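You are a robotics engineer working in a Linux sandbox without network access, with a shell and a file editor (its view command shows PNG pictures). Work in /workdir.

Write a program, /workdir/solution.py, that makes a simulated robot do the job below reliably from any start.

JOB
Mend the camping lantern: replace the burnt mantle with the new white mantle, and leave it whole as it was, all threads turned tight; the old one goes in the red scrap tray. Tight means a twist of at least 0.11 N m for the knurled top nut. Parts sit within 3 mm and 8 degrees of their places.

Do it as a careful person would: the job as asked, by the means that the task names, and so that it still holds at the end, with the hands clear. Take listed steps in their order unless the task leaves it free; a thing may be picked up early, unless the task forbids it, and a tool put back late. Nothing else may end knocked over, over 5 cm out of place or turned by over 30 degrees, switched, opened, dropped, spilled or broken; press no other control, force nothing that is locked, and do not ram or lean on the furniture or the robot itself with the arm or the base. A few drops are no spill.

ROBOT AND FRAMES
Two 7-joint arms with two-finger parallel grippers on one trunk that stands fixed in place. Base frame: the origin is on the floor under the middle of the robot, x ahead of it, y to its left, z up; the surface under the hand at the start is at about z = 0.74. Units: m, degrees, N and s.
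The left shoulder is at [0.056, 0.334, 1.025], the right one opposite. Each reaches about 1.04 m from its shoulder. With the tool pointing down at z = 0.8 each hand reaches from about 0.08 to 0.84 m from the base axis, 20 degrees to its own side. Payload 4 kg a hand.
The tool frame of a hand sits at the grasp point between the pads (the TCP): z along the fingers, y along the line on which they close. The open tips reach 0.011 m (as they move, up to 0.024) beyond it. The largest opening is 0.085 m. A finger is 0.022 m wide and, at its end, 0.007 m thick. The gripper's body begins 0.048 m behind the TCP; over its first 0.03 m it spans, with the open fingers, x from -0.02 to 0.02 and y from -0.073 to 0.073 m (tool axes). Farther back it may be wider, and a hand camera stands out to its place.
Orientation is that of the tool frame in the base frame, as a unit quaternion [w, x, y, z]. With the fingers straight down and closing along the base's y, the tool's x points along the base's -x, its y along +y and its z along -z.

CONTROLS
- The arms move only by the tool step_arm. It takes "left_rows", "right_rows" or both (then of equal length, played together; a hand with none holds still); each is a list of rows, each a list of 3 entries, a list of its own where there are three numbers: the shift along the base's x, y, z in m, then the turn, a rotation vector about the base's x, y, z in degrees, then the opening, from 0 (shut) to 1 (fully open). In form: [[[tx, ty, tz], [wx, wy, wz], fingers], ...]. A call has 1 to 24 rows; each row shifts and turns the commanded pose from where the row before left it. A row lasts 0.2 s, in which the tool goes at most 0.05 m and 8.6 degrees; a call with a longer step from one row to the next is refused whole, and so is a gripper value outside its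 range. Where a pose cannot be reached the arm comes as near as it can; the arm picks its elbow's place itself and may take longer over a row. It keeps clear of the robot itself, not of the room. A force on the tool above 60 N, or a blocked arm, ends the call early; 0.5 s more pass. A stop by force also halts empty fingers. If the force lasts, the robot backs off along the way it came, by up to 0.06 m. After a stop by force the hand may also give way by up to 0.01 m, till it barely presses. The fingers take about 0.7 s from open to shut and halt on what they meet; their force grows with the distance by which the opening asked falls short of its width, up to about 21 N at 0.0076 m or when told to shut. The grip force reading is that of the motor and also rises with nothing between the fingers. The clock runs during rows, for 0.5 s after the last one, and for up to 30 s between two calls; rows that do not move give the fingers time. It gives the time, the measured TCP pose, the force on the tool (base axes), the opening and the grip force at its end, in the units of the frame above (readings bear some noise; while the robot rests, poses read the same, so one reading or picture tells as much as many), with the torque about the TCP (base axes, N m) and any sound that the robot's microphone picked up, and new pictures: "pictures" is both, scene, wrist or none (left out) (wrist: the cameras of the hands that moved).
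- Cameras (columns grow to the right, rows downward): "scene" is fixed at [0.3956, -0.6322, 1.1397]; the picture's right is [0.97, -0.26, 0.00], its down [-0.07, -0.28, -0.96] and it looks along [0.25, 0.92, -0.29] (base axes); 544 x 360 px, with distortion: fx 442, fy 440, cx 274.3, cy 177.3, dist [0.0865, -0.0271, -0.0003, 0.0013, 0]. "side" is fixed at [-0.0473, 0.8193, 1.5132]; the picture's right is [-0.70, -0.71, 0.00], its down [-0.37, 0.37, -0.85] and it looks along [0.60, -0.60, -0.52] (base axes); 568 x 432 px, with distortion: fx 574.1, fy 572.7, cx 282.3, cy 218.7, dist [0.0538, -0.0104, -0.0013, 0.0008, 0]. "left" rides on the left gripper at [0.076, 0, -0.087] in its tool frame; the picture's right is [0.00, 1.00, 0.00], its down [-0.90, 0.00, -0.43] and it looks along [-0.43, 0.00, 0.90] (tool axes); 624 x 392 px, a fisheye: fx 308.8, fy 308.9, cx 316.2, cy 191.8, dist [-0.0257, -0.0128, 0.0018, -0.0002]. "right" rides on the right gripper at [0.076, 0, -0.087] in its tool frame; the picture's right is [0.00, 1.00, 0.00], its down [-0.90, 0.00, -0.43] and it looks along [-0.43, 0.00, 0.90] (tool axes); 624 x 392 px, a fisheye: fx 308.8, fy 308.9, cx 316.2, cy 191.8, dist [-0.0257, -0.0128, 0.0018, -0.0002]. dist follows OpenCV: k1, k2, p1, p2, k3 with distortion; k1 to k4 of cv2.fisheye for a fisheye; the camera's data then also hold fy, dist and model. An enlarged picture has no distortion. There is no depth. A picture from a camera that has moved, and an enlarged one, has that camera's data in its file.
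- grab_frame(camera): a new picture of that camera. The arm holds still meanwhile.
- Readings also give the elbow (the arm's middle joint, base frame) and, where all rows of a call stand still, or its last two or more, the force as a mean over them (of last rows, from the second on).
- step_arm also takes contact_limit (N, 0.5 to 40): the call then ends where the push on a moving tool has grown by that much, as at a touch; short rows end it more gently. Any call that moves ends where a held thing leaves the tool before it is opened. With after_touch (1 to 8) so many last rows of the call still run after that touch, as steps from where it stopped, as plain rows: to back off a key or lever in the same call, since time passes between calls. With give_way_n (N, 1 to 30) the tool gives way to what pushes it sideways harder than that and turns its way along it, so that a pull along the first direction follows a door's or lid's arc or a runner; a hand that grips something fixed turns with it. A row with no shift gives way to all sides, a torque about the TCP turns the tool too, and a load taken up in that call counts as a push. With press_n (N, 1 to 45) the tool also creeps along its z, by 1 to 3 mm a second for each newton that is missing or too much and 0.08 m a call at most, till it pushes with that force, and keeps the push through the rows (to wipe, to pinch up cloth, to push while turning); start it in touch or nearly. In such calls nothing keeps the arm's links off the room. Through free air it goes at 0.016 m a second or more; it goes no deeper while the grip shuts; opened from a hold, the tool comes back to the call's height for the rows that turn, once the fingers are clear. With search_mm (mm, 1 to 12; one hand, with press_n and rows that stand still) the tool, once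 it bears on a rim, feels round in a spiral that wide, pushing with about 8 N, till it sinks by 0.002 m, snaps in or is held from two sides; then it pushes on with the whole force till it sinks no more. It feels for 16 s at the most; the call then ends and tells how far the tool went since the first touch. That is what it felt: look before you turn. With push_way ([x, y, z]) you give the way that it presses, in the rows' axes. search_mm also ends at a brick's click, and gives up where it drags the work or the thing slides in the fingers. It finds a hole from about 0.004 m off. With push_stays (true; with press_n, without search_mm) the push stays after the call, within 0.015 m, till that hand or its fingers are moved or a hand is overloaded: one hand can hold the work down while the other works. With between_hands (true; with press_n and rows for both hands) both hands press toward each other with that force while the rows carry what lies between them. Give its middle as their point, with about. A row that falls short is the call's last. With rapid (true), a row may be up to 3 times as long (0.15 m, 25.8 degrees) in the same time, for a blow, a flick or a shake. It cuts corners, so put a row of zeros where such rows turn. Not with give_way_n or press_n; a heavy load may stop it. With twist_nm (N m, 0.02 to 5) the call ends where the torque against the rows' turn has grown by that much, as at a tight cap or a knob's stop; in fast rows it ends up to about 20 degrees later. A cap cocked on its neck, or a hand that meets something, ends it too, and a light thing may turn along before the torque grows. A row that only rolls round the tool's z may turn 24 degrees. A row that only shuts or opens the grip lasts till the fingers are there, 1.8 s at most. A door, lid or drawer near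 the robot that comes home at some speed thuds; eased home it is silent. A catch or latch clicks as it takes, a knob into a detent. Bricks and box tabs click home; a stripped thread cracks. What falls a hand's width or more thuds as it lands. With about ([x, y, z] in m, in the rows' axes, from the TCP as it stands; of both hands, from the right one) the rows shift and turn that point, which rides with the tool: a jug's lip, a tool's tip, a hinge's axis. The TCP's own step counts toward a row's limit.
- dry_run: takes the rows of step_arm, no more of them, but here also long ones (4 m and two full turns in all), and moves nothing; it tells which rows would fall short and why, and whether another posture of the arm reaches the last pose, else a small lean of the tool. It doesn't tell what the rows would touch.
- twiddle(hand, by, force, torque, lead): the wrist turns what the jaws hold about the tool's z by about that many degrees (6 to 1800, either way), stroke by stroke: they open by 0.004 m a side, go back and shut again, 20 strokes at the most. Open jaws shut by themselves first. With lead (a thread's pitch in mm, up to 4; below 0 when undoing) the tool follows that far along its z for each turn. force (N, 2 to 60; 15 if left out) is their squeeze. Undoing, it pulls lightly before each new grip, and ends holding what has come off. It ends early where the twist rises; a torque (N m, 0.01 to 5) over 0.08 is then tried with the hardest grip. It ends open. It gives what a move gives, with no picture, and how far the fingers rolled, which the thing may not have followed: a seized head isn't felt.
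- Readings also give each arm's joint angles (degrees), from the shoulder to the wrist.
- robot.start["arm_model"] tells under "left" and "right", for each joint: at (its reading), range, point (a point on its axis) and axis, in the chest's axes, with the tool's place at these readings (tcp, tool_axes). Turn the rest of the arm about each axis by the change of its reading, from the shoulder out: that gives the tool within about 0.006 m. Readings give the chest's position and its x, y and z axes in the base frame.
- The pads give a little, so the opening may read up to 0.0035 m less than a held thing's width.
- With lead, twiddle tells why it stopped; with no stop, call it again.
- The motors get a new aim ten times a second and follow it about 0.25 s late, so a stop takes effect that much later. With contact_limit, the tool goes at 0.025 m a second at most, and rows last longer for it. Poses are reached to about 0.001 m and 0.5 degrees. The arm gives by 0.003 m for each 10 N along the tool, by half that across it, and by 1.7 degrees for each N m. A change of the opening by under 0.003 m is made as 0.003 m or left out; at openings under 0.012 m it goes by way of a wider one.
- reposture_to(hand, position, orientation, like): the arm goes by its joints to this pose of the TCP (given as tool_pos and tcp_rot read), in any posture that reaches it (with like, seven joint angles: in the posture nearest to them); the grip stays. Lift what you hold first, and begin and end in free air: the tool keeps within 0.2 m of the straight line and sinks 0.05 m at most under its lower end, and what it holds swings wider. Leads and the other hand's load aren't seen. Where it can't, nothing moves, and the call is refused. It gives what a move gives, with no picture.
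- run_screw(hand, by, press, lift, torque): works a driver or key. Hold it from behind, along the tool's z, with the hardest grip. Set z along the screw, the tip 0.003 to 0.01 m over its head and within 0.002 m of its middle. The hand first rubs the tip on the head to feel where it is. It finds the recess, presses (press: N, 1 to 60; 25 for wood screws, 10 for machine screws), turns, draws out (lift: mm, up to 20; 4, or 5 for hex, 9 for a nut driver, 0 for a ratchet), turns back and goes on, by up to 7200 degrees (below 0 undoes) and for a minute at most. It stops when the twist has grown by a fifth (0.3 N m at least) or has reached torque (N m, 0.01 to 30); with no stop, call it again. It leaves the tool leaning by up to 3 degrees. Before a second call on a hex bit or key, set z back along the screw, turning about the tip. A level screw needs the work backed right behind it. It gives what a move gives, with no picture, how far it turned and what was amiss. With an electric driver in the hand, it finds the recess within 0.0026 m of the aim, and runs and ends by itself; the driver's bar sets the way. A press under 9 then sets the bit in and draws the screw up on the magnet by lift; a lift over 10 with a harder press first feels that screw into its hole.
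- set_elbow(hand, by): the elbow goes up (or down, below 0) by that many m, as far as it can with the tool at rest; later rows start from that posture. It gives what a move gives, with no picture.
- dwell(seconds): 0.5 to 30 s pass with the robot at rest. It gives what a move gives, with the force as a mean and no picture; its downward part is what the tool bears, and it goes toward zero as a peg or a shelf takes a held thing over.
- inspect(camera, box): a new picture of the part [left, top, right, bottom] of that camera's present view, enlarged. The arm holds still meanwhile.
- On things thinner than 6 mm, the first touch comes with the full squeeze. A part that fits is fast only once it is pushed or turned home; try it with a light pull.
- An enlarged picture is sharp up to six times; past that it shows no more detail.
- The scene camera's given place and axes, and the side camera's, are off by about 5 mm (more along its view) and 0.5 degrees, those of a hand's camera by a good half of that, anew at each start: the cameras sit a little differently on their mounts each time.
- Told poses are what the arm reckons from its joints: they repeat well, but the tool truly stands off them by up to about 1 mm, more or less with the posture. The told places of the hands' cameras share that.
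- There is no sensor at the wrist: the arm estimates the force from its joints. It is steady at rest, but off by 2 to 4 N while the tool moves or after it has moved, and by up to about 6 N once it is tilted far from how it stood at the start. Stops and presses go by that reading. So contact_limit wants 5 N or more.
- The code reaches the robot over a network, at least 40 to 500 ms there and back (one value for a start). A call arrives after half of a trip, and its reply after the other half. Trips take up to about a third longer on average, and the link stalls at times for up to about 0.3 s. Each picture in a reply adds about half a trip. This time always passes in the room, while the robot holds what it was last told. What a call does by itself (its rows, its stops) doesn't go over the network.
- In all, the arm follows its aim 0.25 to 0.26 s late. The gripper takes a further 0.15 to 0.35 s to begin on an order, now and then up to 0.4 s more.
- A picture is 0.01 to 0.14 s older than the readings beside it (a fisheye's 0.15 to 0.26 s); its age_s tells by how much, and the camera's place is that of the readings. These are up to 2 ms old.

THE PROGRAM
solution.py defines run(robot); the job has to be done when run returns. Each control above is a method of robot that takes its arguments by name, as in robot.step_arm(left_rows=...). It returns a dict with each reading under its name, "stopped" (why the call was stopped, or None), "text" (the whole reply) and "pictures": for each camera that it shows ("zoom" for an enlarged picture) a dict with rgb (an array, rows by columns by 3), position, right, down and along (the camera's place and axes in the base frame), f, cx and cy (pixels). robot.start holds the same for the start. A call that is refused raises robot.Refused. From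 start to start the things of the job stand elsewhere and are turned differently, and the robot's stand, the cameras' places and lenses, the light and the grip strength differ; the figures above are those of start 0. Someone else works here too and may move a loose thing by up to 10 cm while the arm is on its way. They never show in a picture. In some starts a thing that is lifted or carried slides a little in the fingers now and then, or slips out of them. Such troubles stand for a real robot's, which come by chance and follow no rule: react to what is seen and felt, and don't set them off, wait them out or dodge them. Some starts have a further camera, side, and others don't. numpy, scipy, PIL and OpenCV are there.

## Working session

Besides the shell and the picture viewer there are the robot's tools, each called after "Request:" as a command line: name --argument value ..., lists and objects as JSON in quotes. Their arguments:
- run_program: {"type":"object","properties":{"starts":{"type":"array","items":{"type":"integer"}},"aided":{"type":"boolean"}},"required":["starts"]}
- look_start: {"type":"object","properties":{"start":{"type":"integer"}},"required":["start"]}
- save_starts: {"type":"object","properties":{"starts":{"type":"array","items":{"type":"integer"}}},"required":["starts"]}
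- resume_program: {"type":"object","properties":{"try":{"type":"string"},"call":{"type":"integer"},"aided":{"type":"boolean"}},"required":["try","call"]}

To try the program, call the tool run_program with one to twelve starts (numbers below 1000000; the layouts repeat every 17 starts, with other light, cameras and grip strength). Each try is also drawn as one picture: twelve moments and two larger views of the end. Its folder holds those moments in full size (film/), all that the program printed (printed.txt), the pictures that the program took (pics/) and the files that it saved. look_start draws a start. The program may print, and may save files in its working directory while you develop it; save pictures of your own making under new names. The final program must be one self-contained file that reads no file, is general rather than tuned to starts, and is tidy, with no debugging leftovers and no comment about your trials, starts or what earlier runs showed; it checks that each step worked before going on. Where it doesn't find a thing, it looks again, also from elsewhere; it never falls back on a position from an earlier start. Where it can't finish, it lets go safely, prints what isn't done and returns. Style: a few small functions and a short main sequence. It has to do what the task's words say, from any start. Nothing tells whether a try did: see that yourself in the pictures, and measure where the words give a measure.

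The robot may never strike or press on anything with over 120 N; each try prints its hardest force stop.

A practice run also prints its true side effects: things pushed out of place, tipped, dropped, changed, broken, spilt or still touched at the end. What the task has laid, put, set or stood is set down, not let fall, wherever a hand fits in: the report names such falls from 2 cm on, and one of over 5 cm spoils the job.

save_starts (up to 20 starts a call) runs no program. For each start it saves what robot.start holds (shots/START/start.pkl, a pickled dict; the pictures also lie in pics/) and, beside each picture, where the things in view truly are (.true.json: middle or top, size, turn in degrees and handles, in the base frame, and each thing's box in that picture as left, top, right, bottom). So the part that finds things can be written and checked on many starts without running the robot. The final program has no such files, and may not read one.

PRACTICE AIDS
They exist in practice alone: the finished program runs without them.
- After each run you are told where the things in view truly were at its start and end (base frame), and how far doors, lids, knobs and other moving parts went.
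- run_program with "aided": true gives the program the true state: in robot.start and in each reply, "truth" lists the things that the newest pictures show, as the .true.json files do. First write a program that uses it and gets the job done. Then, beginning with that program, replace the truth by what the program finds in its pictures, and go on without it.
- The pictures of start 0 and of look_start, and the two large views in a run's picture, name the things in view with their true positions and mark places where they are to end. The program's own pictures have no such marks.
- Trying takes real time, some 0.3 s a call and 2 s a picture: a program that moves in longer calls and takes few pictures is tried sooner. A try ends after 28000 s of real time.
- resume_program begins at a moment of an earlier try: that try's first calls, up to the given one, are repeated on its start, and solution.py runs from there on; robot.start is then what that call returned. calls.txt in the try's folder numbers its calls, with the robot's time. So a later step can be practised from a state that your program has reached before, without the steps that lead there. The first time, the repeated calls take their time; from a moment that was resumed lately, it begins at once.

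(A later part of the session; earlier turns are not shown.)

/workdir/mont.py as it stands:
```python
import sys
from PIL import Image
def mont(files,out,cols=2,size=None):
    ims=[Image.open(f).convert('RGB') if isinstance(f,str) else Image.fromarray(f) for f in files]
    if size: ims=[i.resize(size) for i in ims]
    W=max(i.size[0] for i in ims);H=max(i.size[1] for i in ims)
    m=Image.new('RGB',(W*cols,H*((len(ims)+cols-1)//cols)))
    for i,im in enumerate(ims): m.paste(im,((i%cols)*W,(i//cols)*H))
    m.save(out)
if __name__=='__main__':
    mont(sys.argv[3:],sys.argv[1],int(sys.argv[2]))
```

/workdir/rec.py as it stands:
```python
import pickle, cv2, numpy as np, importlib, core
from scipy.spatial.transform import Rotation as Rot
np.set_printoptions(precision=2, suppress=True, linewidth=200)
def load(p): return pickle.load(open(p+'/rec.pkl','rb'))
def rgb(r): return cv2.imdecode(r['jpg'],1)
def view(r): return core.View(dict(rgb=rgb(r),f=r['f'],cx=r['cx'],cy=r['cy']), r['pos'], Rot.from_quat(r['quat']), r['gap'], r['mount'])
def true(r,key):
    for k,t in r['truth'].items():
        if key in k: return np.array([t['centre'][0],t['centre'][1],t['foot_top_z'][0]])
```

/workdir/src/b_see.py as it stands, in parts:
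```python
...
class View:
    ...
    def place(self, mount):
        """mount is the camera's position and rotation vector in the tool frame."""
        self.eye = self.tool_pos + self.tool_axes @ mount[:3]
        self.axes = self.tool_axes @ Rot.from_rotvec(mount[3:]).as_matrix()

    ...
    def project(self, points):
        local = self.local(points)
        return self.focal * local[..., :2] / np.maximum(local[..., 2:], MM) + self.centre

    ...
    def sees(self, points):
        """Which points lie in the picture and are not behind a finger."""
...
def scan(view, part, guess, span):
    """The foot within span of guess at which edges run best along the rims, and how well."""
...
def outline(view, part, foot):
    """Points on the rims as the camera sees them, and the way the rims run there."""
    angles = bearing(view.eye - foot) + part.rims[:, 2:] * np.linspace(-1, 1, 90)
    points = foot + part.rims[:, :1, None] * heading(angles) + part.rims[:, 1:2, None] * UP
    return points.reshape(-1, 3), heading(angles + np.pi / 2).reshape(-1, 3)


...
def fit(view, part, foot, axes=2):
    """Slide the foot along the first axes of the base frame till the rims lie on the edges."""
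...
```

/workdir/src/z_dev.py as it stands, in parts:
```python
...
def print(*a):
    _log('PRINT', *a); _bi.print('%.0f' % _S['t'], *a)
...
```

Request:
run_program --starts '[0,8,13,2,15]' --aided true

```text
start 0: the program ran to its end; ended at 564 s after 260 calls; force stops 0; side effects: none; picture: runs/012_start0/film.png
truly, at the start (base frame, m): lantern base middle [0.604, 0.16, 0.818], turned -125.0 degrees; white mantle middle [0.527, -0.077, 0.758], turned 105.0 degrees; lantern globe middle [0.604, 0.16, 0.828], turned -125.0 degrees; heat shield middle [0.604, 0.16, 0.86], turned -125.0 degrees; lantern hood middle [0.604, 0.16, 0.876], turned -125.0 degrees; knurled top nut middle [0.604, 0.16, 0.897], turned -125.0 degrees; burnt mantle middle [0.604, 0.16, 0.824], turned -125.0 degrees; red scrap tray top [0.69, -0.07, 0.744], turned -90.0 degrees; red scrap tray middle [0.69, -0.07, 0.752], turned -90.0 degrees
truly, at the end (base frame, m): lantern base middle [0.604, 0.16, 0.818], turned -125.0 degrees; white mantle middle [0.527, -0.077, 0.758], turned 105.0 degrees; lantern globe middle [0.426, 0.34, 0.768], turned -125.0 degrees; heat shield middle [0.445, 0.221, 0.75], turned -125.0 degrees; lantern hood middle [0.546, 0.299, 0.752], turned -125.0 degrees; knurled top nut middle [0.464, 0.1, 0.748], turned -41.0 degrees; burnt mantle middle [0.604, 0.16, 0.824], turned -125.0 degrees; red scrap tray top [0.69, -0.07, 0.744], turned -90.0 degrees
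84 Trying again: the right hand did not get there: out of reach.
119 Trying again: the right hand did not get there: out of reach.
153 Trying again: the right hand did not get there: out of reach.
513 Trying again: the left hand did not get there: out of reach.
518 Trying again: the left hand did not get there: out of reach.
523 Trying again: the left hand did not get there: out of reach.
528 Trying again: the left hand did not get there: out of reach.
533 Trying again: the left hand did not get there: out of reach.
538 Trying again: the left hand did not get there: out of reach.
544 Trying again: the left hand did not get there: out of reach.
549 Trying again: the left hand did not get there: out of reach.
554 Trying again: the left hand did not get there: out of reach.
559 Trying again: the left hand did not get there: out of reach.
559 Not finished: the left hand did not get there: out of reach.

start 8: the program ran to its end; ended at 870 s after 352 calls; force stops 0; side effects: none; picture: runs/012_start8/film.png
truly, at the start (base frame, m): lantern base middle [0.605, -0.112, 0.818], turned -82.0 degrees; white mantle middle [0.565, -0.218, 0.758], turned -66.0 degrees; lantern globe middle [0.605, -0.112, 0.828], turned -82.0 degrees; heat shield middle [0.605, -0.112, 0.86], turned -82.0 degrees; lantern hood middle [0.605, -0.112, 0.876], turned -82.0 degrees; knurled top nut middle [0.605, -0.112, 0.897], turned -82.0 degrees; burnt mantle middle [0.605, -0.112, 0.824], turned -82.0 degrees; red scrap tray top [0.74, -0.22, 0.744], turned -90.0 degrees
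truly, at the end (base frame, m): lantern base middle [0.605, -0.112, 0.818], turned -82.0 degrees; white mantle middle [0.605, -0.112, 0.824], turned -67.0 degrees; lantern globe middle [0.606, -0.112, 0.828], turned -82.0 degrees; heat shield middle [0.605, -0.112, 0.86], turned -77.0 degrees; lantern hood middle [0.606, -0.113, 0.876], turned -82.0 degrees; knurled top nut middle [0.605, -0.112, 0.897], turned -41.0 degrees; burnt mantle middle [0.741, -0.222, 0.762], turned -82.0 degrees; red scrap tray top [0.74, -0.22, 0.744], turned -90.0 degrees
563 Trying again: the hood is not where it was.
864 The lantern is mended.

start 13: the program ran to its end; ended at 912 s after 365 calls; force stops 0; side effects: none; picture: runs/012_start13/film.png
truly, at the start (base frame, m): lantern base middle [0.736, 0.213, 0.818], turned -88.0 degrees; white mantle middle [0.656, 0.317, 0.758], turned -113.0 degrees; lantern globe middle [0.736, 0.213, 0.828], turned -88.0 degrees; heat shield middle [0.736, 0.213, 0.86], turned -88.0 degrees; lantern hood middle [0.736, 0.213, 0.876], turned -88.0 degrees; knurled top nut middle [0.736, 0.213, 0.897], turned -88.0 degrees; burnt mantle middle [0.736, 0.213, 0.824], turned -88.0 degrees; red scrap tray top [0.69, -0.07, 0.744], turned -90.0 degrees; red scrap tray middle [0.69, -0.07, 0.752], turned -90.0 degrees
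truly, at the end (base frame, m): lantern base middle [0.737, 0.213, 0.818], turned -88.0 degrees; white mantle middle [0.737, 0.212, 0.824], turned -113.0 degrees; lantern globe middle [0.738, 0.212, 0.828], turned -88.0 degrees; heat shield middle [0.737, 0.212, 0.86], turned -87.0 degrees; lantern hood middle [0.737, 0.213, 0.876], turned -87.0 degrees; knurled top nut middle [0.737, 0.213, 0.897], turned -52.0 degrees; burnt mantle middle [0.692, -0.07, 0.762], turned -88.0 degrees; red scrap tray top [0.69, -0.07, 0.744], turned -90.0 degrees
907 The lantern is mended.

start 2: the program ran to its end; ended at 9 s after 5 calls; force stops 0; side effects: none; picture: runs/012_start2/film.png
truly, at the start (base frame, m): lantern base middle [0.615, 0.065, 0.818], turned -103.0 degrees; white mantle middle [0.729, 0.08, 0.758], turned 66.0 degrees; lantern globe middle [0.615, 0.065, 0.828], turned -103.0 degrees; heat shield middle [0.615, 0.065, 0.86], turned -103.0 degrees; lantern hood middle [0.615, 0.065, 0.876], turned -103.0 degrees; knurled top nut middle [0.615, 0.065, 0.897], turned -103.0 degrees; burnt mantle middle [0.615, 0.065, 0.824], turned -103.0 degrees; red scrap tray top [0.775, -0.061, 0.744], turned -106.0 degrees
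truly, at the end (base frame, m): lantern base middle [0.615, 0.065, 0.818], turned -103.0 degrees; white mantle middle [0.729, 0.08, 0.758], turned 66.0 degrees; lantern globe middle [0.615, 0.065, 0.828], turned -103.0 degrees; heat shield middle [0.615, 0.065, 0.86], turned -103.0 degrees; lantern hood middle [0.615, 0.065, 0.876], turned -103.0 degrees; knurled top nut middle [0.615, 0.065, 0.897], turned -103.0 degrees; burnt mantle middle [0.615, 0.065, 0.824], turned -103.0 degrees; red scrap tray top [0.775, -0.061, 0.744], turned -106.0 degrees; red scrap tray middle [0.775, -0.061, 0.752], turned -106.0 degrees
r = f0(*a, **k)
  File "solution.py", line 462, in search
    arm.travel(lookout, rot)
    ~~~~~~~~~~^^^^^^^^^^^^^^
  File "solution.py", line 368, in travel
    self.move(pos, rot)
    ~~~~~~~~~^^^^^^^^^^
  File "solution.py", line 347, in move
    raise Mishap(f"the {self.name} hand did not get there: {stopped or 'out of reach'}")
<run_path>.Mishap: the left hand did not get there: out of reach

start 15: the program ran to its end; ended at 1046 s after 468 calls; force stops 0; side effects: none; picture: runs/012_start15/film.png
truly, at the start (base frame, m): lantern base middle [0.582, 0.06, 0.818], turned -21.0 degrees; white mantle middle [0.751, 0.039, 0.758], turned -27.0 degrees; lantern globe middle [0.582, 0.06, 0.828], turned -21.0 degrees; heat shield middle [0.582, 0.06, 0.86], turned -21.0 degrees; lantern hood middle [0.582, 0.06, 0.876], turned -21.0 degrees; knurled top nut middle [0.582, 0.06, 0.897], turned -21.0 degrees; burnt mantle middle [0.582, 0.06, 0.824], turned -21.0 degrees; red scrap tray top [0.639, -0.151, 0.744], turned 117.0 degrees; red scrap tray middle [0.639, -0.151, 0.752], turned 117.0 degrees
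truly, at the end (base frame, m): lantern base middle [0.583, 0.06, 0.818], turned -22.0 degrees; white mantle middle [0.582, 0.061, 0.824], turned -25.0 degrees; lantern globe middle [0.582, 0.061, 0.828], turned -18.0 degrees; heat shield middle [0.583, 0.06, 0.86], turned -21.0 degrees; lantern hood middle [0.582, 0.06, 0.876], turned -22.0 degrees; knurled top nut middle [0.583, 0.06, 0.897], turned 66.0 degrees; burnt mantle middle [0.638, -0.151, 0.762], turned -22.0 degrees; red scrap tray top [0.639, -0.151, 0.744], turned 117.0 degrees
52 Trying again: the hood is not seen from all sides.
527 Trying again: the globe slid in the fingers.
584 Trying again: the heat shield is not where it was.
1028 Not finished: the top nut is not shown to be tight.
```

```bash
cd /workdir; grep -n "mount white" runs/012_start8/log.txt | head -1; awk '/mount white/{p=1} p' runs/012_start8/log.txt | cut -c1-260
```

```text
82: 175  452.9 mount white mantle
 175  452.9 mount white mantle
 175  452.9 take white mantle
 175  452.9   turn yaw 0
 179  458.6   spot white mantle span 20 sc 0.83 [ 564.7 -219.9  740. ] d [-2.5  0.1] err [-0.3 -1.9] T(565 -218 740.0 t0 y-66)
 182  462.0   spot white mantle span 4 sc 0.74 [ 564.7 -219.6  740. ] d [-0.   0.3] err [-0.3 -1.6] T(565 -218 740.0 t0 y-66)
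 184  464.1   note_hold [-0.5  0.1 30.1] w 23.3
 187  468.7   spot white mantle span 4 sc 0.69 [ 605.7 -112.9  904.1] d [ 0.2 -0. ] err [-0.3 -0.9] T(606 -112 904.0 t0 y-66)
 187  468.7   check_hold [-0.6  0.1 30.1] w 23.3
 188  468.7   spot lantern base span 8 sc 0.88 [ 605.6 -113.5  740. ] d [0.2 0.1] err [ 0.6 -1.5] T(605 -112 740.0 t0 y-82)
 197  485.3   stop right [ 604.7 -113.6  854.2] [0.2, 1.0, 0.2] stopped in row 9 (right hand): the force on the to 
 197  485.3 let_go 
 200  489.2   spot white mantle span 10 sc 0.61 [ 605.5 -113.6  806. ] d [ 0.2 -0.1] err [ 0.5 -1.6] T(605 -112 806.0 t0 y-67)
 200  489.2 mount globe
 200  489.2 take globe
 200  489.2   turn yaw 0
 204  495.4   spot globe span 20 sc 0.79 [ 406.4 -313.9  740. ] d [0.2 0. ] err [ 0.4 -0.9] T(406 -313 740.0 t0 y-82)
 207  499.2   spot globe span 4 sc 0.66 [ 406.1 -313.7  740. ] d [-0.3  0.2] err [ 0.1 -0.7] T(406 -313 740.0 t0 y-82)
 209  501.3   note_hold [ 0.6  0.  37.6] w 54.7
 212  506.9   spot globe span 4 sc 0.58 [ 604.2 -113.1  905.3] d [-0.   0.2] err [ 0.2 -1.1] T(604 -112 905.0 t0 y-82)
 212  506.9   check_hold [ 0.7  0.2 37.6] w 54.7
 213  506.9   spot lantern base span 8 sc 0.88 [ 604.8 -113.6  740. ] d [-0.8 -0.1] err [-0.2 -1.6] T(605 -112 740.0 t0 y-82)
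 220  521.7   stop right [ 606.3 -113.5  856. ] [-0.7, -0.4, 1.3] stopped in row 9 (right hand): the force on the to 
 220  521.7 let_go 
 223  525.4   spot globe span 10 sc 0.73 [ 606.3 -113.2  800. ] d [ 0.3 -0.2] err [ 1.3 -1.2] T(605 -112 800.0 t0 y-82)
 223  525.4 mount heat shield
 223  525.4 take heat shield
 223  525.4   turn yaw 0
 227  531.5   spot heat shield span 20 sc 0.67 [445.5  66.2 740. ] d [-0.3 -0.5] err [ 1.5 -0.8] T(444 67 740.0 t0 y-77)
 230  534.6   spot heat shield span 4 sc 0.77 [445.5  66.5 740. ] d [0.1 0.3] err [ 1.5 -0.5] T(444 67 740.0 t0 y-77)
 232  536.8   note_hold [ 0.1 -0.  16.3] w 17.5
 235  541.9   spot heat shield span 4 sc 0.76 [ 604.6 -113.8  904.7] d [0.1 0.3] err [ 0.6 -1.8] T(604 -112 905.0 t0 y-77)
 235  541.9   check_hold [-0.   0.3 16.3] w 17.5
 236  541.9   spot lantern base span 8 sc 0.88 [ 605.6 -114.1  740. ] d [ 0.7 -0.5] err [ 0.6 -2.1] T(605 -112 740.0 t0 y-82)
 242  554.1   stop right [ 606.1 -113.6  884.3] [-1.4, 0.4, -0.6] stopped in row 4 (right hand): the force on the to 
 242  554.1 let_go 
 245  557.4   spot heat shield span 10 sc 0.69 [ 606.  -113.9  850. ] d [-0.1 -0.4] err [ 1.  -1.9] T(605 -112 850.0 t0 y-76)
 245  557.4 mount hood
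 245  557.4 take hood
 245  557.4   turn yaw 0
 249  562.8   spot hood span 20 sc 0.10 None   T(641 57 740.0 t0 y-82)
 249  562.8 PRINT Trying again: the hood is not where it was.
 249  562.8 leave_tank 
 250  565.1 find_again hood
 250  565.1 search heat shield
 254  571.4   spot heat shield span 110 sc 0.66 [ 606.2 -113.5  850. ] d [0.7 0.6] err [ 1.2 -1.5] T(605 -112 850.0 t0 y-76)
 256  573.3   spot heat shield span 8 sc 0.70 [ 606.2 -113.1  850. ] d [0.  0.3] err [ 1.2 -1.1] T(605 -112 850.0 t0 y-76)
 257  573.3   spot hood span 5 sc 0.10 None   T(641 57 740.0 t0 y-82)
 257  573.3 search hood
 260  576.8   spot hood span 110 sc 0.92 [642.4  56.3 740. ] d [76.4  8.9] err [ 1.4 -0.7] T(641 57 740.0 t0 y-82)
 262  578.7   spot hood span 8 sc 0.90 [641.9  56.5 740. ] d [-0.4  0.2] err [ 0.9 -0.5] T(641 57 740.0 t0 y-82)
 262  578.7 mount hood
 262  578.7 take hood
 262  578.7   turn [  0. 175.   0.]
 266  584.5   spot hood span 20 sc 0.89 [642.1  55.9 740. ] d [ 0.2 -0.6] err [ 1.1 -1.1] T(641 57 740.0 t0 y-82)
 269  588.0   spot hood span 4 sc 0.88 [642.4  56.  740. ] d [0.3 0.1] err [ 1.4 -1. ] T(641 57 740.0 t0 y-82)
 271  589.9   note_hold [ 1.9 -0.1 21.5] w 31.7
 274  594.8   spot hood span 4 sc 0.85 [ 606.1 -113.4  903.8] d [-0.2  0.3] err [ 1.1 -1.4] T(605 -112 903.0 t1 y-82)
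 274  594.8   check_hold [ 2.1  0.2 21.5] w 31.7
 275  594.8   spot lantern base span 8 sc 0.91 [ 606.1 -113.9  740. ] d [-0.1 -0.8] err [ 1.1 -1.9] T(605 -112 740.0 t0 y-82)
 282  606.9   stop right [ 605.  -114.   903.4] [-1.2, -1.9, 1.7] stopped in row 21 (right hand): the force on the t 
 282  606.9 let_go 
 285  610.0   spot hood span 10 sc 0.88 [ 606.5 -113.8  864. ] d [ 0.2 -0.3] err [ 0.5 -1.8] T(606 -112 864.0 t0 y-82)
 285  610.0 mount top nut
 285  610.0 take top nut
 285  610.0   turn yaw 0
 289  615.7   spot top nut span 20 sc 0.67 [466.8 -53.8 740. ] d [0. 0.] err [ 0.8 -0.8] T(466 -53 740.0 t0 y-112)
 292  619.1   spot top nut span 4 sc 0.50 [466.3 -53.9 740. ] d [-0.5 -0.1] err [ 0.3 -0.9] T(466 -53 740.0 t0 y-112)
 294  621.0   note_hold [-0.4  0.1  7.1] w 21.6
 297  625.7   spot top nut span 4 sc 0.48 [ 606.8 -113.7  913.8] d [-0.1 -0.1] err [-0.2 -1.7] T(607 -112 914.0 t0 y-111)
 297  625.7   check_hold [-0.3  0.1  7.1] w 21.6
 298  625.7   spot lantern base span 8 sc 0.82 [ 605.6 -113.8  740. ] d [-0.5  0.1] err [ 0.6 -1.8] T(605 -112 740.0 t0 y-82)
 300  629.4   stop right [ 605.1 -113.5  920. ] [-0.1, 0.4, 0.3] stopped in row 5 (right hand): the force on the to 
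 300  629.4 let_go 
 303  632.5   spot top nut span 10 sc 0.61 [ 605.4 -113.4  895. ] d [-0.1  0.1] err [ 0.4 -1.4] T(605 -112 895.0 t0 y-111)
 303  632.5 hold_tank 
 310  643.9   knob -174 true -172.0
 315  658.2   stop left [573.3 -67.6 795.4] [-2.8, 2.2, 1.9] stopped in row 9 (left hand): the force on the too 
 319  664.1   spot top nut span 7 sc 0.62 [ 606.  -113.6  895. ] d [ 0.6 -0.2] err [ 1.  -1.6] T(605 -112 895.0 t0 y-111)
 321  667.2   spot top nut span 7 sc 0.58 [ 605.9 -113.5  895. ] d [ 0.4 -0.1] err [ 0.9 -1.5] T(605 -112 895.0 t0 y-111)
 321  667.2   nut [ 605.9 -113.6  894.8] T(605 -112 895.0 t0 y-111)
 323  732.6 TWIDDLE {'hand': 'right', 'by': 900, 'lead': np.int64(1), 'force': 30, 'torque': 0.14} [ 605.6 -113.3  918.9] [-0.3, -1.5, -1.4] ['fingers rolled: 900.0', 'strokes: 6'] T(605 -112 892.0 t0 y69) T(605 -112 740.0 t0 y-82)
 326  737.7   spot top nut span 7 sc 0.54 [ 607.  -113.4  894.8] d [1.1 0.2] err [ 2.  -1.4] T(605 -112 892.0 t0 y69)
 328  740.9   spot top nut span 7 sc 0.50 [ 605.6 -111.9  894.8] d [-0.3  1.7] err [0.6 0.1] T(605 -112 892.0 t0 y69)
 328  740.9   nut [ 605.5 -113.6  892.3] T(605 -112 892.0 t0 y69)
 332  807.5 TWIDDLE {'hand': 'right', 'by': 900, 'lead': np.int64(1), 'force': 30, 'torque': 0.14} [ 605.6 -113.   916.4] [0.7, 0.0, -1.5] ['fingers rolled: 900.0', 'strokes: 6'] T(605 -112 890.0 t0 y-111) T(605 -112 740.0 t0 y-82)
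 335  812.5   spot top nut span 7 sc 0.53 [ 607.7 -113.3  892.3] d [2.2 0.3] err [ 2.7 -1.3] T(605 -112 890.0 t0 y-111)
 337  815.6   spot top nut span 7 sc 0.52 [ 605.7 -112.1  892.3] d [0.2 1.5] err [ 0.7 -0.1] T(605 -112 890.0 t0 y-111)
 337  815.6   nut [ 605.8 -113.7  889.5] T(605 -112 890.0 t0 y-111)
 341  848.4 TWIDDLE {'hand': 'right', 'by': 900, 'lead': np.int64(1), 'force': 30, 'torque': 0.14} [ 605.9 -113.4  915.7] [-0.6, -1.2, -0.7] ['fingers rolled: 289.0', 'strokes: 4', 'stopped: the twist at the wrist rose to the torque asked for'] T(605 -112 889.
 344  851.7   spot top nut span 7 sc 0.61 [ 606.  -113.8  889.5] d [ 0.3 -0.1] err [ 1.  -1.8] T(605 -112 889.0 t0 y-41)
 346  854.8   spot top nut span 7 sc 0.58 [ 605.8 -113.4  889.5] d [0.  0.3] err [ 0.8 -1.4] T(605 -112 889.0 t0 y-41)
 346  854.8   nut [ 605.7 -113.8  888.9] T(605 -112 889.0 t0 y-41)
 346  854.8 leave_tank 
 350  864.5   joints left [ 49.8 -10.8  47.  103.3   7.6  84.  175.3] [ 330.4  360.6 1098.6]
 350  864.5 PRINT The lantern is mended.
 352  870.2 END nutT(605 -112 889.0 t0 y-41) hoodT(606 -113 864.0 t0 y-82) shieldT(605 -112 850.0 t0 y-77) globeT(606 -112 800.0 t0 y-82) burntT(741 -222 744.0 t0 y-82) whiteT(605 -112 806.0 t0 y-67) baseT(605 -112 740.0 t0 y-82) trayT(740 -220 740.0 t0 y-90)
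```

```bash
cd /workdir && awk '/mount top nut/{p=1} p' runs/012_start15/log.txt | cut -c1-330 | grep -v "spot top nut span 7"; echo; cat runs/012_start2/log.txt | cut -c1-200 | head -12; echo; grep -B3 "Trying" runs/012_start0/log.txt | cut -c1-330 | head -24
```

```text
 353  655.2 mount top nut
 353  655.2 take top nut
 353  655.2   turn yaw 0
 357  660.7   spot top nut span 20 sc 0.69 [442.3  -0.  740. ] d [-0.3  0. ] err [ 0.3 -0. ] T(442 0 740.0 t0 y7)
 360  664.1   spot top nut span 4 sc 0.46 [443.1  -0.  740. ] d [ 0.8 -0. ] err [ 1.1 -0. ] T(442 0 740.0 t0 y7)
 368  672.1   note_hold [ 0.8 -0.2  8. ] w 21.5
 371  676.8   spot top nut span 4 sc 0.45 [581.8  60.1 912.4] d [0.1 0.1] err [1.8 0.1] T(580 60 912.0 t0 y7)
 371  676.8   check_hold [ 0.7 -0.1  8. ] w 21.5
 372  676.8   spot lantern base span 8 sc 0.74 [581.9  60.9 740. ] d [-0.1  0.4] err [-0.1  0.9] T(582 60 740.0 t0 y-22)
 379  685.4   stop left [584.   60.2 920.6] [0.8, 1.8, -0.2] stopped in row 5 (left hand): the force on the too 
 379  685.4 let_go 
 382  688.5   spot top nut span 10 sc 0.64 [582.9  59.8 895. ] d [-0.6 -0.2] err [ 0.9 -0.2] T(582 60 895.0 t0 y8)
 382  688.5 hold_tank 
 389  699.6   knob -112 true -112.0
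 394  715.0   stop right [528.7  46.3 794.9] [-1.5, -1.3, 2.6] stopped in row 7 (right hand): the force on the to 
 400  724.2   nut [581.6  60.  897.4] T(582 60 895.0 t0 y8)
 402  788.2 TWIDDLE {'hand': 'left', 'by': 900, 'lead': np.int64(1), 'force': 30, 'torque': 0.14} [581.4  59.8 920.7] [-2.1, 1.4, 0.6] ['fingers rolled: 840.0', 'strokes: 6'] T(582 60 892.0 t0 y-106) T(582 60 740.0 t0 y-22)
 408  799.0   nut [581.8  60.  895.3] T(582 60 892.0 t0 y-106)
 413  865.4 TWIDDLE {'hand': 'left', 'by': 900, 'lead': np.int64(1), 'force': 30, 'torque': 0.14} [581.4  60.5 919. ] [-1.0, 1.3, 0.0] ['fingers rolled: 840.0', 'strokes: 6'] T(582 60 890.0 t0 y131) T(582 60 740.0 t0 y-22)
 419  876.8   nut [581.6  60.3 892.5] T(582 60 890.0 t0 y131)
 424  922.6 TWIDDLE {'hand': 'left', 'by': 900, 'lead': np.int64(1), 'force': 30, 'torque': 0.14} [581.6  59.3 917.7] [-0.6, 1.6, 1.9] ['fingers rolled: 416.0', 'strokes: 5', 'stopped: the twist at the wrist rose to the torque asked for'] T(582 60 889.0 t0 y71) T(583 60 740.0 t0 y-22)
 429  929.9   nut [581.8  60.1 891.8] T(583 60 889.0 t0 y71)
 432  943.6 TWIDDLE {'hand': 'left', 'by': 900, 'lead': np.int64(1), 'force': 30, 'torque': 0.14} [581.2  59.7 917.7] [-0.7, 1.3, 0.0] ['fingers rolled: 1.0', 'strokes: 2', 'stopped: the twist at the wrist rose to the torque asked for'] T(583 60 889.0 t0 y68) T(583 60 740.0 t0 y-22)
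 437  951.2   nut [581.7  60.  891.7] T(583 60 889.0 t0 y68)
 439  964.2 TWIDDLE {'hand': 'left', 'by': 900, 'lead': np.int64(1), 'force': 30, 'torque': 0.14} [581.7  59.9 917.6] [-1.3, 0.2, 0.7] ['fingers rolled: 1.0', 'strokes: 2', 'stopped: the twist at the wrist rose to the torque asked for'] T(583 60 889.0 t0 y67) T(583 60 740.0 t0 y-22)
 444  971.8   nut [581.6  60.2 891.4] T(583 60 889.0 t0 y67)
 447  985.8 TWIDDLE {'hand': 'left', 'by': 900, 'lead': np.int64(1), 'force': 30, 'torque': 0.14} [581.2  60.5 917.3] [-1.1, 0.3, 0.4] ['fingers rolled: 2.0', 'strokes: 2', 'stopped: the twist at the wrist rose to the torque asked for'] T(583 60 889.0 t0 y67) T(583 60 740.0 t0 y-22)
 452  993.7   nut [581.6  60.2 890.6] T(583 60 889.0 t0 y67)
 454 1006.8 TWIDDLE {'hand': 'left', 'by': 900, 'lead': np.int64(1), 'force': 30, 'torque': 0.14} [581.8  61.  916.9] [-2.5, 2.0, 0.9] ['fingers rolled: 2.0', 'strokes: 2', 'stopped: the twist at the wrist rose to the torque asked for'] T(583 60 889.0 t0 y66) T(583 60 740.0 t0 y-22)
 459 1014.4   nut [581.7  60.2 891.2] T(583 60 889.0 t0 y66)
 461 1027.8 TWIDDLE {'hand': 'left', 'by': 900, 'lead': np.int64(1), 'force': 30, 'torque': 0.14} [581.5  59.8 917.5] [-1.8, 0.8, 0.6] ['fingers rolled: 1.0', 'strokes: 2', 'stopped: the twist at the wrist rose to the torque asked for'] T(583 60 889.0 t0 y66) T(583 60 740.0 t0 y-22)
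 461 1027.8 PRINT Not finished: the top nut is not shown to be tight.
 461 1027.8 leave_tank 
 468 1045.5 END nutT(583 60 889.0 t0 y66) hoodT(582 60 864.0 t0 y-22) shieldT(583 60 850.0 t0 y-21) globeT(582 61 800.0 t0 y-18) burntT(638 -151 744.0 t0 y-22) whiteT(582 61 806.0 t0 y-25) baseT(583 60 740.0 t0 y-22) trayT(639 -151 740.0 t0 y117)

   1    4.1 search hood
   3    7.3   joints left [175.5 -48.4  94.   66.9  49.6 102.4 114.6] [ 493.1   62.2 1071.1]
   3    7.3   stop left [ 493.1   62.2 1071.1] [1.2, 1.4, -0.7]  ['left hand out of reach, approached as far as the arm can: row 7 (row 7: joint 1 at its end (1 is at the shoulder); short by 0.015 m a
   4    8.1   joints left [175.6 -48.4  94.1  66.6  49.7 102.3 114.3] [ 494.7   61.5 1071.1]
   4    8.1   stop left [ 494.7   61.5 1071.1] [-0.4, -0.6, -0.5]  ['left hand out of reach, approached as far as the arm can: row 1 (row 1: joint 1 at its end (1 is at the shoulder); short by 0.013 m
   5    8.8   joints left [175.2 -48.4  93.9  66.7  49.8 101.8 114.4] [ 496.9   61.4 1071.6]
   5    8.8   stop left [ 496.9   61.4 1071.6] [2.4, 1.3, -2.3]  ['left hand out of reach, approached as far as the arm can: row 1 (row 1: joint 1 at its end (1 is at the shoulder); short by 0.012 m a
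   5    8.8 Traceback (most recent call last):
  File "solution.py", line 859, in run
    try: _run0(_Robot(robot))
         ~~~~~^^^^^^^^^^^^^^^
  File "solution.py", line 773, in run

  66   83.5   stop right [632.4  82.4 826.3] [1.7, 1.2, 1.3]  ['right hand out of reach, approached as far as the arm can: row 1 (row 1: joint 1 at its end (1 is at the shoulder); short by 0.016 m and 0.0 degrees)']
  67   84.3   joints right [175.2 -89.4  95.1  47.6  37.7  70.2 167.3] [631.9  83.9 824.1]
  67   84.3   stop right [631.9  83.9 824.1] [0.5, 0.7, 0.4]  ['right hand out of reach, approached as far as the arm can: row 1 (row 1: joint 1 at its end (1 is at the shoulder); short by 0.013 m and 0.0 degrees)']
  67   84.3 PRINT Trying again: the right hand did not get there: out of reach.
--
  82  117.9   stop right [632.6  85.9 822. ] [1.9, -1.3, -0.4]  ['right hand out of reach, approached as far as the arm can: row 1 (row 1: joint 1 at its end (1 is at the shoulder); short by 0.011 m and 0.0 degrees)']
  83  118.9   joints right [175.5 -90.5  93.   47.3  40.   70.6 166.5] [632.5  86.6 822.1]
  83  118.9   stop right [632.5  86.6 822.1] [1.5, 0.0, 3.4]  ['right hand out of reach, approached as far as the arm can: row 1 (row 1: joint 1 at its end (1 is at the shoulder); short by 0.009 m and 1.0 degrees)']
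  83  118.9 PRINT Trying again: the right hand did not get there: out of reach.
--
  98  152.3   stop right [632.9  83.1 825.3] [2.0, 0.2, 2.5]  ['right hand out of reach, approached as far as the arm can: row 1 (row 1: joint 1 at its end (1 is at the shoulder); short by 0.015 m and 0.0 degrees)']
  99  153.2   joints right [175.5 -90.6  92.4  46.8  40.4  71.4 166.9] [632.4  84.4 823.3]
  99  153.2   stop right [632.4  84.4 823.3] [-1.2, -1.1, 1.4]  ['right hand out of reach, approached as far as the arm can: row 1 (row 1: joint 1 at its end (1 is at the shoulder); short by 0.012 m and 0.0 degrees)']
  99  153.2 PRINT Trying again: the right hand did not get there: out of reach.
--
 212  511.7   stop left [ 534.2   24.7 1043.7] [0.7, -1.2, -1.6]  ['left hand out of reach, approached as far as the arm can: row 1 (row 1: joint 6, 7 at its end (1 is at the shoulder); short by 0.025 m and 0.0 degrees)']
 213  512.6   joints left [  61.3   62.3  106.2   57.3  -73.5  117.1 -175.5] [ 535.2   23.5 1045. ]
 213  512.6   stop left [ 535.2   23.5 1045. ] [1.0, -0.6, -1.5]  ['left hand out of reach, approached as far as the arm can: row 1 (row 1: joint 6, 7 at its end (1 is at the shoulder); short by 0.025 m and 0.0 degrees)']
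 213  512.6 PRINT Trying again: the left hand did not get there: out of reach.
--
 217  516.9   stop left [ 535.3   21.2 1044.8] [1.3, -1.6, -2.4]  ['left hand out of reach, approached as far as the arm can: row 1 (row 1: joint 6, 7 at its end (1 is at the shoulder); short by 0.024 m and 0.0 degrees)']
 218  517.8   joints left [  61.7   62.7  107.4   57.5  -74.6  117.2 -175.6] [ 535.    20.  1045.1]
 218  517.8   stop left [ 535.    20.  1045.1] [1.4, -0.4, -2.6]  ['left hand out of reach, approached as far as the arm can: row 1 (row 1: joint 6, 7 at its end (1 is at the shoulder); short by 0.024 m and 0.0 degrees)']
 218  517.8 PRINT Trying again: the left hand did not get there: out of reach.
```

```bash
cd /workdir && for s in 0 8 13 15; do grep -h "  mount \|  nut " runs/012_start$s/log.txt | head -3| cut -c1-200; done; sed -n 1,40p runs/012_start15/log.txt | cut -c1-220; python - <<'EOF'
import pickle,numpy as np
np.set_printoptions(precision=2,suppress=True,linewidth=200)
for i in range(17):
    s=pickle.load(open('shots/%d/start.pkl'%i,'rb'))
    print(i,np.round(s['left_joint angles']),np.round(s['right_joint angles']),np.array(s['left_tool_pos']),np.array(s['right_tool_pos']),np.array(s['chest position']))
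EOF
```

```text
  55   59.4   mount [3.3 1.  0.3] [-0.2  0.2  0. ] [604.9 160.4 864. ] T(604 160 864.0 t0 y-125)
 121  199.2   nut [604.6 160.4 889. ] T(604 160 889.0 t0 y-125)
 133  284.6   nut [604.8 160.3 891.2] T(604 160 891.0 t0 y-34)
  35   46.0   mount [ 1.7  2.2 -2.3] [0.1 0.2 0. ] [ 605.5 -113.4  864. ] T(605 -112 864.0 t0 y-82)
  53   81.5   nut [ 605.5 -113.3  888.7] T(605 -112 889.0 t0 y-82)
  65  174.7   nut [ 605.6 -113.1  891.2] T(605 -112 891.0 t0 y41)
  63   79.6   mount [ 0.7  0.4 -0.2] [ 0.1  0.2 -0.2] [735.5 212.4 864. ] T(736 213 864.0 t0 y-88)
  81  116.7   nut [735.8 212.3 889.2] T(736 213 889.0 t0 y-88)
  89  205.5   nut [735.9 212.4 891.6] T(736 213 891.0 t0 y92)
  80   82.3   mount [-2.6  1.   2.7] [-0.1  0.2  0. ] [581.7  60.1 864. ] T(582 60 864.0 t0 y-21)
  98  118.6   nut [581.5  60.1 891.5] T(582 60 889.0 t0 y-21)
 106  200.7   nut [581.7  59.9 893.9] T(582 60 891.0 t0 y39)
   1    4.4   joints right [ 50.8 -10.8  47.7 103.4   7.9  84.  175.6] [ 330.  -360.5 1097.6]
   1    4.4 search hood
   4    7.7   spot hood span 110 sc 0.77 [582.2  58.7 864. ] d [-17.8   8.7] err [ 0.2 -1.3] T(582 60 864.0 t0 y-21)
   6    9.4   spot hood span 8 sc 0.66 [580.8  57.1 864. ] d [-1.5 -1.6] err [-1.2 -2.9] T(582 60 864.0 t0 y-21)
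   6    9.4 search white mantle
   9   12.3   spot white mantle span 110 sc 0.42 None   T(751 39 740.0 t0 y-27)
  10   12.3   spot white mantle span 110 sc 0.36 None   T(751 39 740.0 t0 y-27)
  12   12.3   spot white mantle span 110 sc 0.78 [752.   36.3 740. ] d [ 31.2 -20.7] err [ 1.  -2.7] T(751 39 740.0 t0 y-27)
  14   15.2   spot white mantle span 8 sc 0.88 [751.5  37.2 740. ] d [-0.5  0.8] err [ 0.5 -1.8] T(751 39 740.0 t0 y-27)
  14   15.2 search scrap tray
  37   26.0   spot scrap tray span 110 sc 0.00 [ 641.8 -153.9  740. ] d [ 61. -81.] err [ 2.8 -2.9] T(639 -151 740.0 t0 y117)
  39   27.4   spot scrap tray span 8 sc 0.00 [ 641.8 -153.9  740. ] d [0. 0.] err [ 2.8 -2.9] T(639 -151 740.0 t0 y117)
  40   28.6   joints right [ 50.7 -10.8  47.5 103.2   7.9  84.3 175.5] [ 329.8 -360.5 1098.9]
  40   28.6 learn_camera 
  57   52.1 PRINT Trying again: the hood is not seen from all sides.
  57   52.1 leave_tank 
  58   54.4 find_again lantern base
  58   54.4 search hood
  61   57.4   spot hood span 110 sc 0.77 [582.6  57.6 864. ] d [1.9 0.5] err [ 0.6 -2.4] T(582 60 864.0 t0 y-21)
  63   59.2   spot hood span 8 sc 0.72 [580.8  57.8 864. ] d [-1.8  0.2] err [-1.2 -2.2] T(582 60 864.0 t0 y-21)
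  63   59.2 learn_camera 
  80   82.3   mount [-2.6  1.   2.7] [-0.1  0.2  0. ] [581.7  60.1 864. ] T(582 60 864.0 t0 y-21)
  80   82.3 hold_tank 
  87   94.5   knob -112 true -111.0
  92  109.6   stop right [527.4  45.8 794.6] [-1.1, -2.2, 1.7] stopped in row 7 (right hand): the force on the to 
  96  115.4   spot top nut span 7 sc 0.64 [580.   60.4 889. ] d [-1.7  0.3] err [-2.   0.4] T(582 60 889.0 t0 y-21)
  98  118.6   spot top nut span 7 sc 0.54 [581.5  61.7 889. ] d [-0.2  1.5] err [-0.5  1.7] T(582 60 889.0 t0 y-21)
  98  118.6   nut [581.5  60.1 891.5] T(582 60 889.0 t0 y-21)
 101  190.8 TWIDDLE {'hand': 'left', 'by': -900, 'lead': np.int64(-1), 'force': 30} [580.9  59.5 919.7] [-1.3, 1.5, 0.0] ['fingers rolled: -781.0', 'strokes: 6'] T(582 60 891.0 t0 y39) T(582 60 740.0 t0 y-21)
 104  197.4   spot top nut span 7 sc 0.62 [580.2  60.2 891.5] d [-1.3  0.1] err [-1.8  0.2] T(582 60 891.0 t0 y39)
 106  200.7   spot top nut span 7 sc 0.57 [581.7  61.5 891.5] d [0.2 1.4] err [-0.3  1.5] T(582 60 891.0 t0 y39)
 106  200.7   nut [581.7  59.9 893.9] T(582 60 891.0 t0 y39)
 109  265.3 TWIDDLE {'hand': 'left', 'by': -900, 'lead': np.int64(-1), 'force': 30} [580.9  59.6 920.8] [-0.3, 0.4, -0.2] ['fingers rolled: -780.0', 'strokes: 5'] T(582 60 893.0 t0 y95) T(582 60 740.0 t0 y-22)
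 112  271.3   spot top nut span 7 sc 0.64 [580.2  60.2 893.9] d [-1.5  0.3] err [-1.8  0.2] T(582 60 893.0 t0 y95)
 114  274.6   spot top nut span 7 sc 0.56 [581.8  61.3 893.9] d [0.2 1.4] err [-0.2  1.3] T(582 60 893.0 t0 y95)
 114  274.6   nut [581.8  59.9 896.2] T(582 60 893.0 t0 y95)
 116  320.1 TWIDDLE {'hand': 'left', 'by': -900, 'lead': np.int64(-1), 'force': 30} [582.5  59.7 928.6] [-0.7, 1.0, -0.8] ['fingers rolled: -600.0', 'strokes: 4', 'stopped: it has come off its thread and is still held'] 
 117  321.5 leave_tank 
 121  331.9   joints right [ 53.4 -11.6  49.  103.4   8.7  84.1 174. ] [ 330.6 -359.7 1098.2]
 121  331.9 set_down 
0 [-42.  26. -74.  82.  25.  90. 150.] [  6.  19. -31.  78.  10.  86. 144.] [0.46 0.3  1.1 ] [ 0.44 -0.13  1.09] [0.   0.   1.02]
1 [ -8.  13. -17.  84.   4.  83. 170.] [ -4.  30. -41.  74.  20.  82. 145.] [0.46 0.29 1.09] [ 0.52 -0.17  1.04] [-0.    0.    1.02]
2 [134. -38.  70.  91.  36. 102. 120.] [  7.  20. -32.  74.  11.  88. 142.] [0.39 0.24 1.12] [ 0.45 -0.12  1.1 ] [0.   0.   1.02]
3 [-47.  38. -94.  85.  38.  97. 137.] [ 35.   8.  -2.  79.   0.  92. 143.] [0.45 0.31 1.09] [ 0.36 -0.11  1.14] [0.   0.   1.02]
4 [ -2.  12. -30.  82.   6.  88. 152.] [ -2.  15. -34.  76.   8.  91. 149.] [0.42 0.19 1.12] [ 0.43 -0.17  1.13] [-0.   -0.    1.02]
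5 [-41.  16. -54.  90.  13.  81. 166.] [ 22.  24. -17.  79.   7.  78. 141.] [0.44 0.32 1.07] [ 0.45 -0.07  1.04] [ 0.   -0.    1.02]
6 [ -46.   31. -102.   85.   31.  100.  129.] [ 42.  16.  -0.  76.   0.  88. 137.] [0.39 0.25 1.14] [ 0.37 -0.04  1.11] [-0.    0.    1.02]
7 [  28.   26.   53.   83.  -21.   81. -154.] [  5.  22. -36.  82.  13.  80. 139.] [0.52 0.38 1.04] [ 0.45 -0.11  1.05] [ 0.   -0.    1.02]
8 [ 25.  23. -14.  74.   5.  84. 142.] [-46.  22. -86.  88.  22.  90. 140.] [0.45 0.07 1.07] [ 0.39 -0.24  1.11] [0.   0.   1.02]
9 [-11.  15. -21.  92.   5.  74. 169.] [ 11.  21. -28.  78.  10.  83. 141.] [0.46 0.29 1.04] [ 0.45 -0.11  1.07] [0.   0.   1.02]
10 [ -2.   3. -17.  86.   1.  91. 166.] [ 42.  16.  -1.  77.   0.  88. 137.] [0.38 0.25 1.14] [ 0.37 -0.04  1.11] [-0.    0.    1.02]
11 [-28.  33. -70.  81.  31.  87. 140.] [  9.  21. -31.  74.  11.  88. 141.] [0.49 0.24 1.06] [ 0.45 -0.11  1.1 ] [-0.    0.    1.02]
12 [-28.  18. -45.  88.  13.  80. 162.] [ 35.   8.  -1.  80.   0.  92. 144.] [0.46 0.29 1.06] [ 0.36 -0.11  1.14] [ 0.   -0.    1.02]
13 [-39.  29. -74.  84.  28.  87. 146.] [ 17.  22. -23.  74.   9.  84. 141.] [0.46 0.28 1.07] [ 0.45 -0.08  1.08] [-0.   -0.    1.02]
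14 [ -8.  17. -23.  87.   7.  78. 164.] [ -6.  20. -44.  87.  14.  78. 141.] [0.47 0.27 1.05] [ 0.43 -0.15  1.05] [ 0.   -0.    1.02]
15 [-37.  24. -83.  82.  24.  95. 136.] [  4.  18. -32.  77.   9.  88. 145.] [0.41 0.22 1.13] [ 0.44 -0.14  1.11] [0.   0.   1.02]
16 [-51.  30. -84.  90.  30.  86. 146.] [ 44.  18.  -0.  68.   0.  94. 136.] [0.44 0.32 1.07] [ 0.38 -0.02  1.14] [ 0.   -0.    1.02]
```

```bash
cd /workdir && cat >> rec.py <<'EOF'
from mont import mont
def draw(r,v,part,foot,col=(0,255,0),im=None,every=3):
    im=rgb(r).copy() if im is None else im
    pts,_=core.outline(v,part,foot); px=v.project(pts); ok=v.sees(pts)
    for p,o in list(zip(px,ok))[::every]: cv2.circle(im,(int(p[0]*16),int(p[1]*16)),14,col if o else (255,0,0),-1,cv2.LINE_AA,4)
    return im
EOF
cat > t3.py <<'EOF'
from rec import *
R=load('runs/012_start15')
L=[r for r in R if r['ctx'].startswith('learn')]
m=[r for r in R if r['n']>85][0]['mount']
print(len(L),[r['n'] for r in L])
ims=[]
for r in L:
    v=view(r); v.place(m); f=np.array([.5817,.0601,.864])
    g,sc=core.scan(v,core.HOOD,f,0.02); g2=core.fit(v,core.HOOD,g); g3=core.fit(v,core.HOOD,g2,3)
    print(r['n'],r['pos']*1e3,'%.2f'%sc,(g-f)*1e3,(g2-f)*1e3,(g3-f)*1e3)
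    ims.append(draw(r,v,core.HOOD,g2))
mont([ims[i] for i in (8,11,13,15)],'v/a.png',2)
EOF
python t3.py
```

```text
16 [43, 45, 47, 49, 51, 53, 55, 57, 66, 68, 70, 72, 74, 76, 78, 80]
43 [ 580.3   57.2 1028.4] 0.85 [0.6 0.6 0. ] [0.31 0.4  0.  ] [-0.28  0.65  3.38]
45 [ 580.2   57.  1028.8] 0.85 [-1.2  0.3  0. ] [-0.9  -0.03  0.  ] [-0.77 -0.5   3.32]
47 [ 580.5   57.3 1028.8] 0.84 [-0.3 -1.2  0. ] [-0.15 -0.45  0.  ] [ 0.12 -0.24  3.26]
49 [581.   57.2 938.5] 0.68 [-0.6 -0.6  0. ] [-0.07  0.23  0.  ] [0.26 0.54 3.2 ]
51 [580.8  57.2 939.6] 0.67 [-1.5  0.   0. ] [-0.7  -0.21  0.  ] [-0.48 -0.03  2.74]
53 [581.4  56.9 938.4] 0.68 [-0.9  0.9  0. ] [-0.36  0.66  0.  ] [-0.22 -0.27  2.86]
55 [579.6  57.  938.9] 0.65 [0.3 0.9 0. ] [0.78 0.61 0.  ] [-0.24 -0.06  2.75]
57 [581.3  56.6 939.5] 0.73 [0.9 0.  0. ] [ 0.28 -0.3   0.  ] [-0.12 -0.06  2.71]
66 [ 581.3   57.7 1028. ] 0.84 [1.2 1.2 0. ] [0.74 0.91 0.  ] [0.14 1.13 3.56]
68 [ 581.1   57.9 1028.4] 0.83 [0.3 0.9 0. ] [0.33 0.36 0.  ] [ 0.84 -0.14  3.91]
70 [ 581.    57.4 1028.4] 0.86 [-0.6 -0.3  0. ] [-0.25  0.01  0.  ] [-0.11  0.3   2.63]
72 [580.8  58.4 938.6] 0.71 [-0.9 -0.9  0. ] [-0.43 -1.47  0.  ] [-0.27  0.18  2.65]
74 [580.8  56.9 939.4] 0.71 [-1.2 -0.3  0. ] [-0.55 -0.46  0.  ] [-0.24 -0.27  2.49]
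76 [580.8  58.5 939.9] 0.67 [-0.9  0.6  0. ] [-0.19  0.11  0.  ] [-0.19 -0.6   2.95]
78 [580.3  57.3 938.6] 0.66 [0.3 0.9 0. ] [0.16 0.59 0.  ] [-0.3   0.06  2.64]
80 [581.3  58.1 939.4] 0.69 [1.2 0.3 0. ] [0.36 0.   0.  ] [-0.2   0.25  3.09]
```

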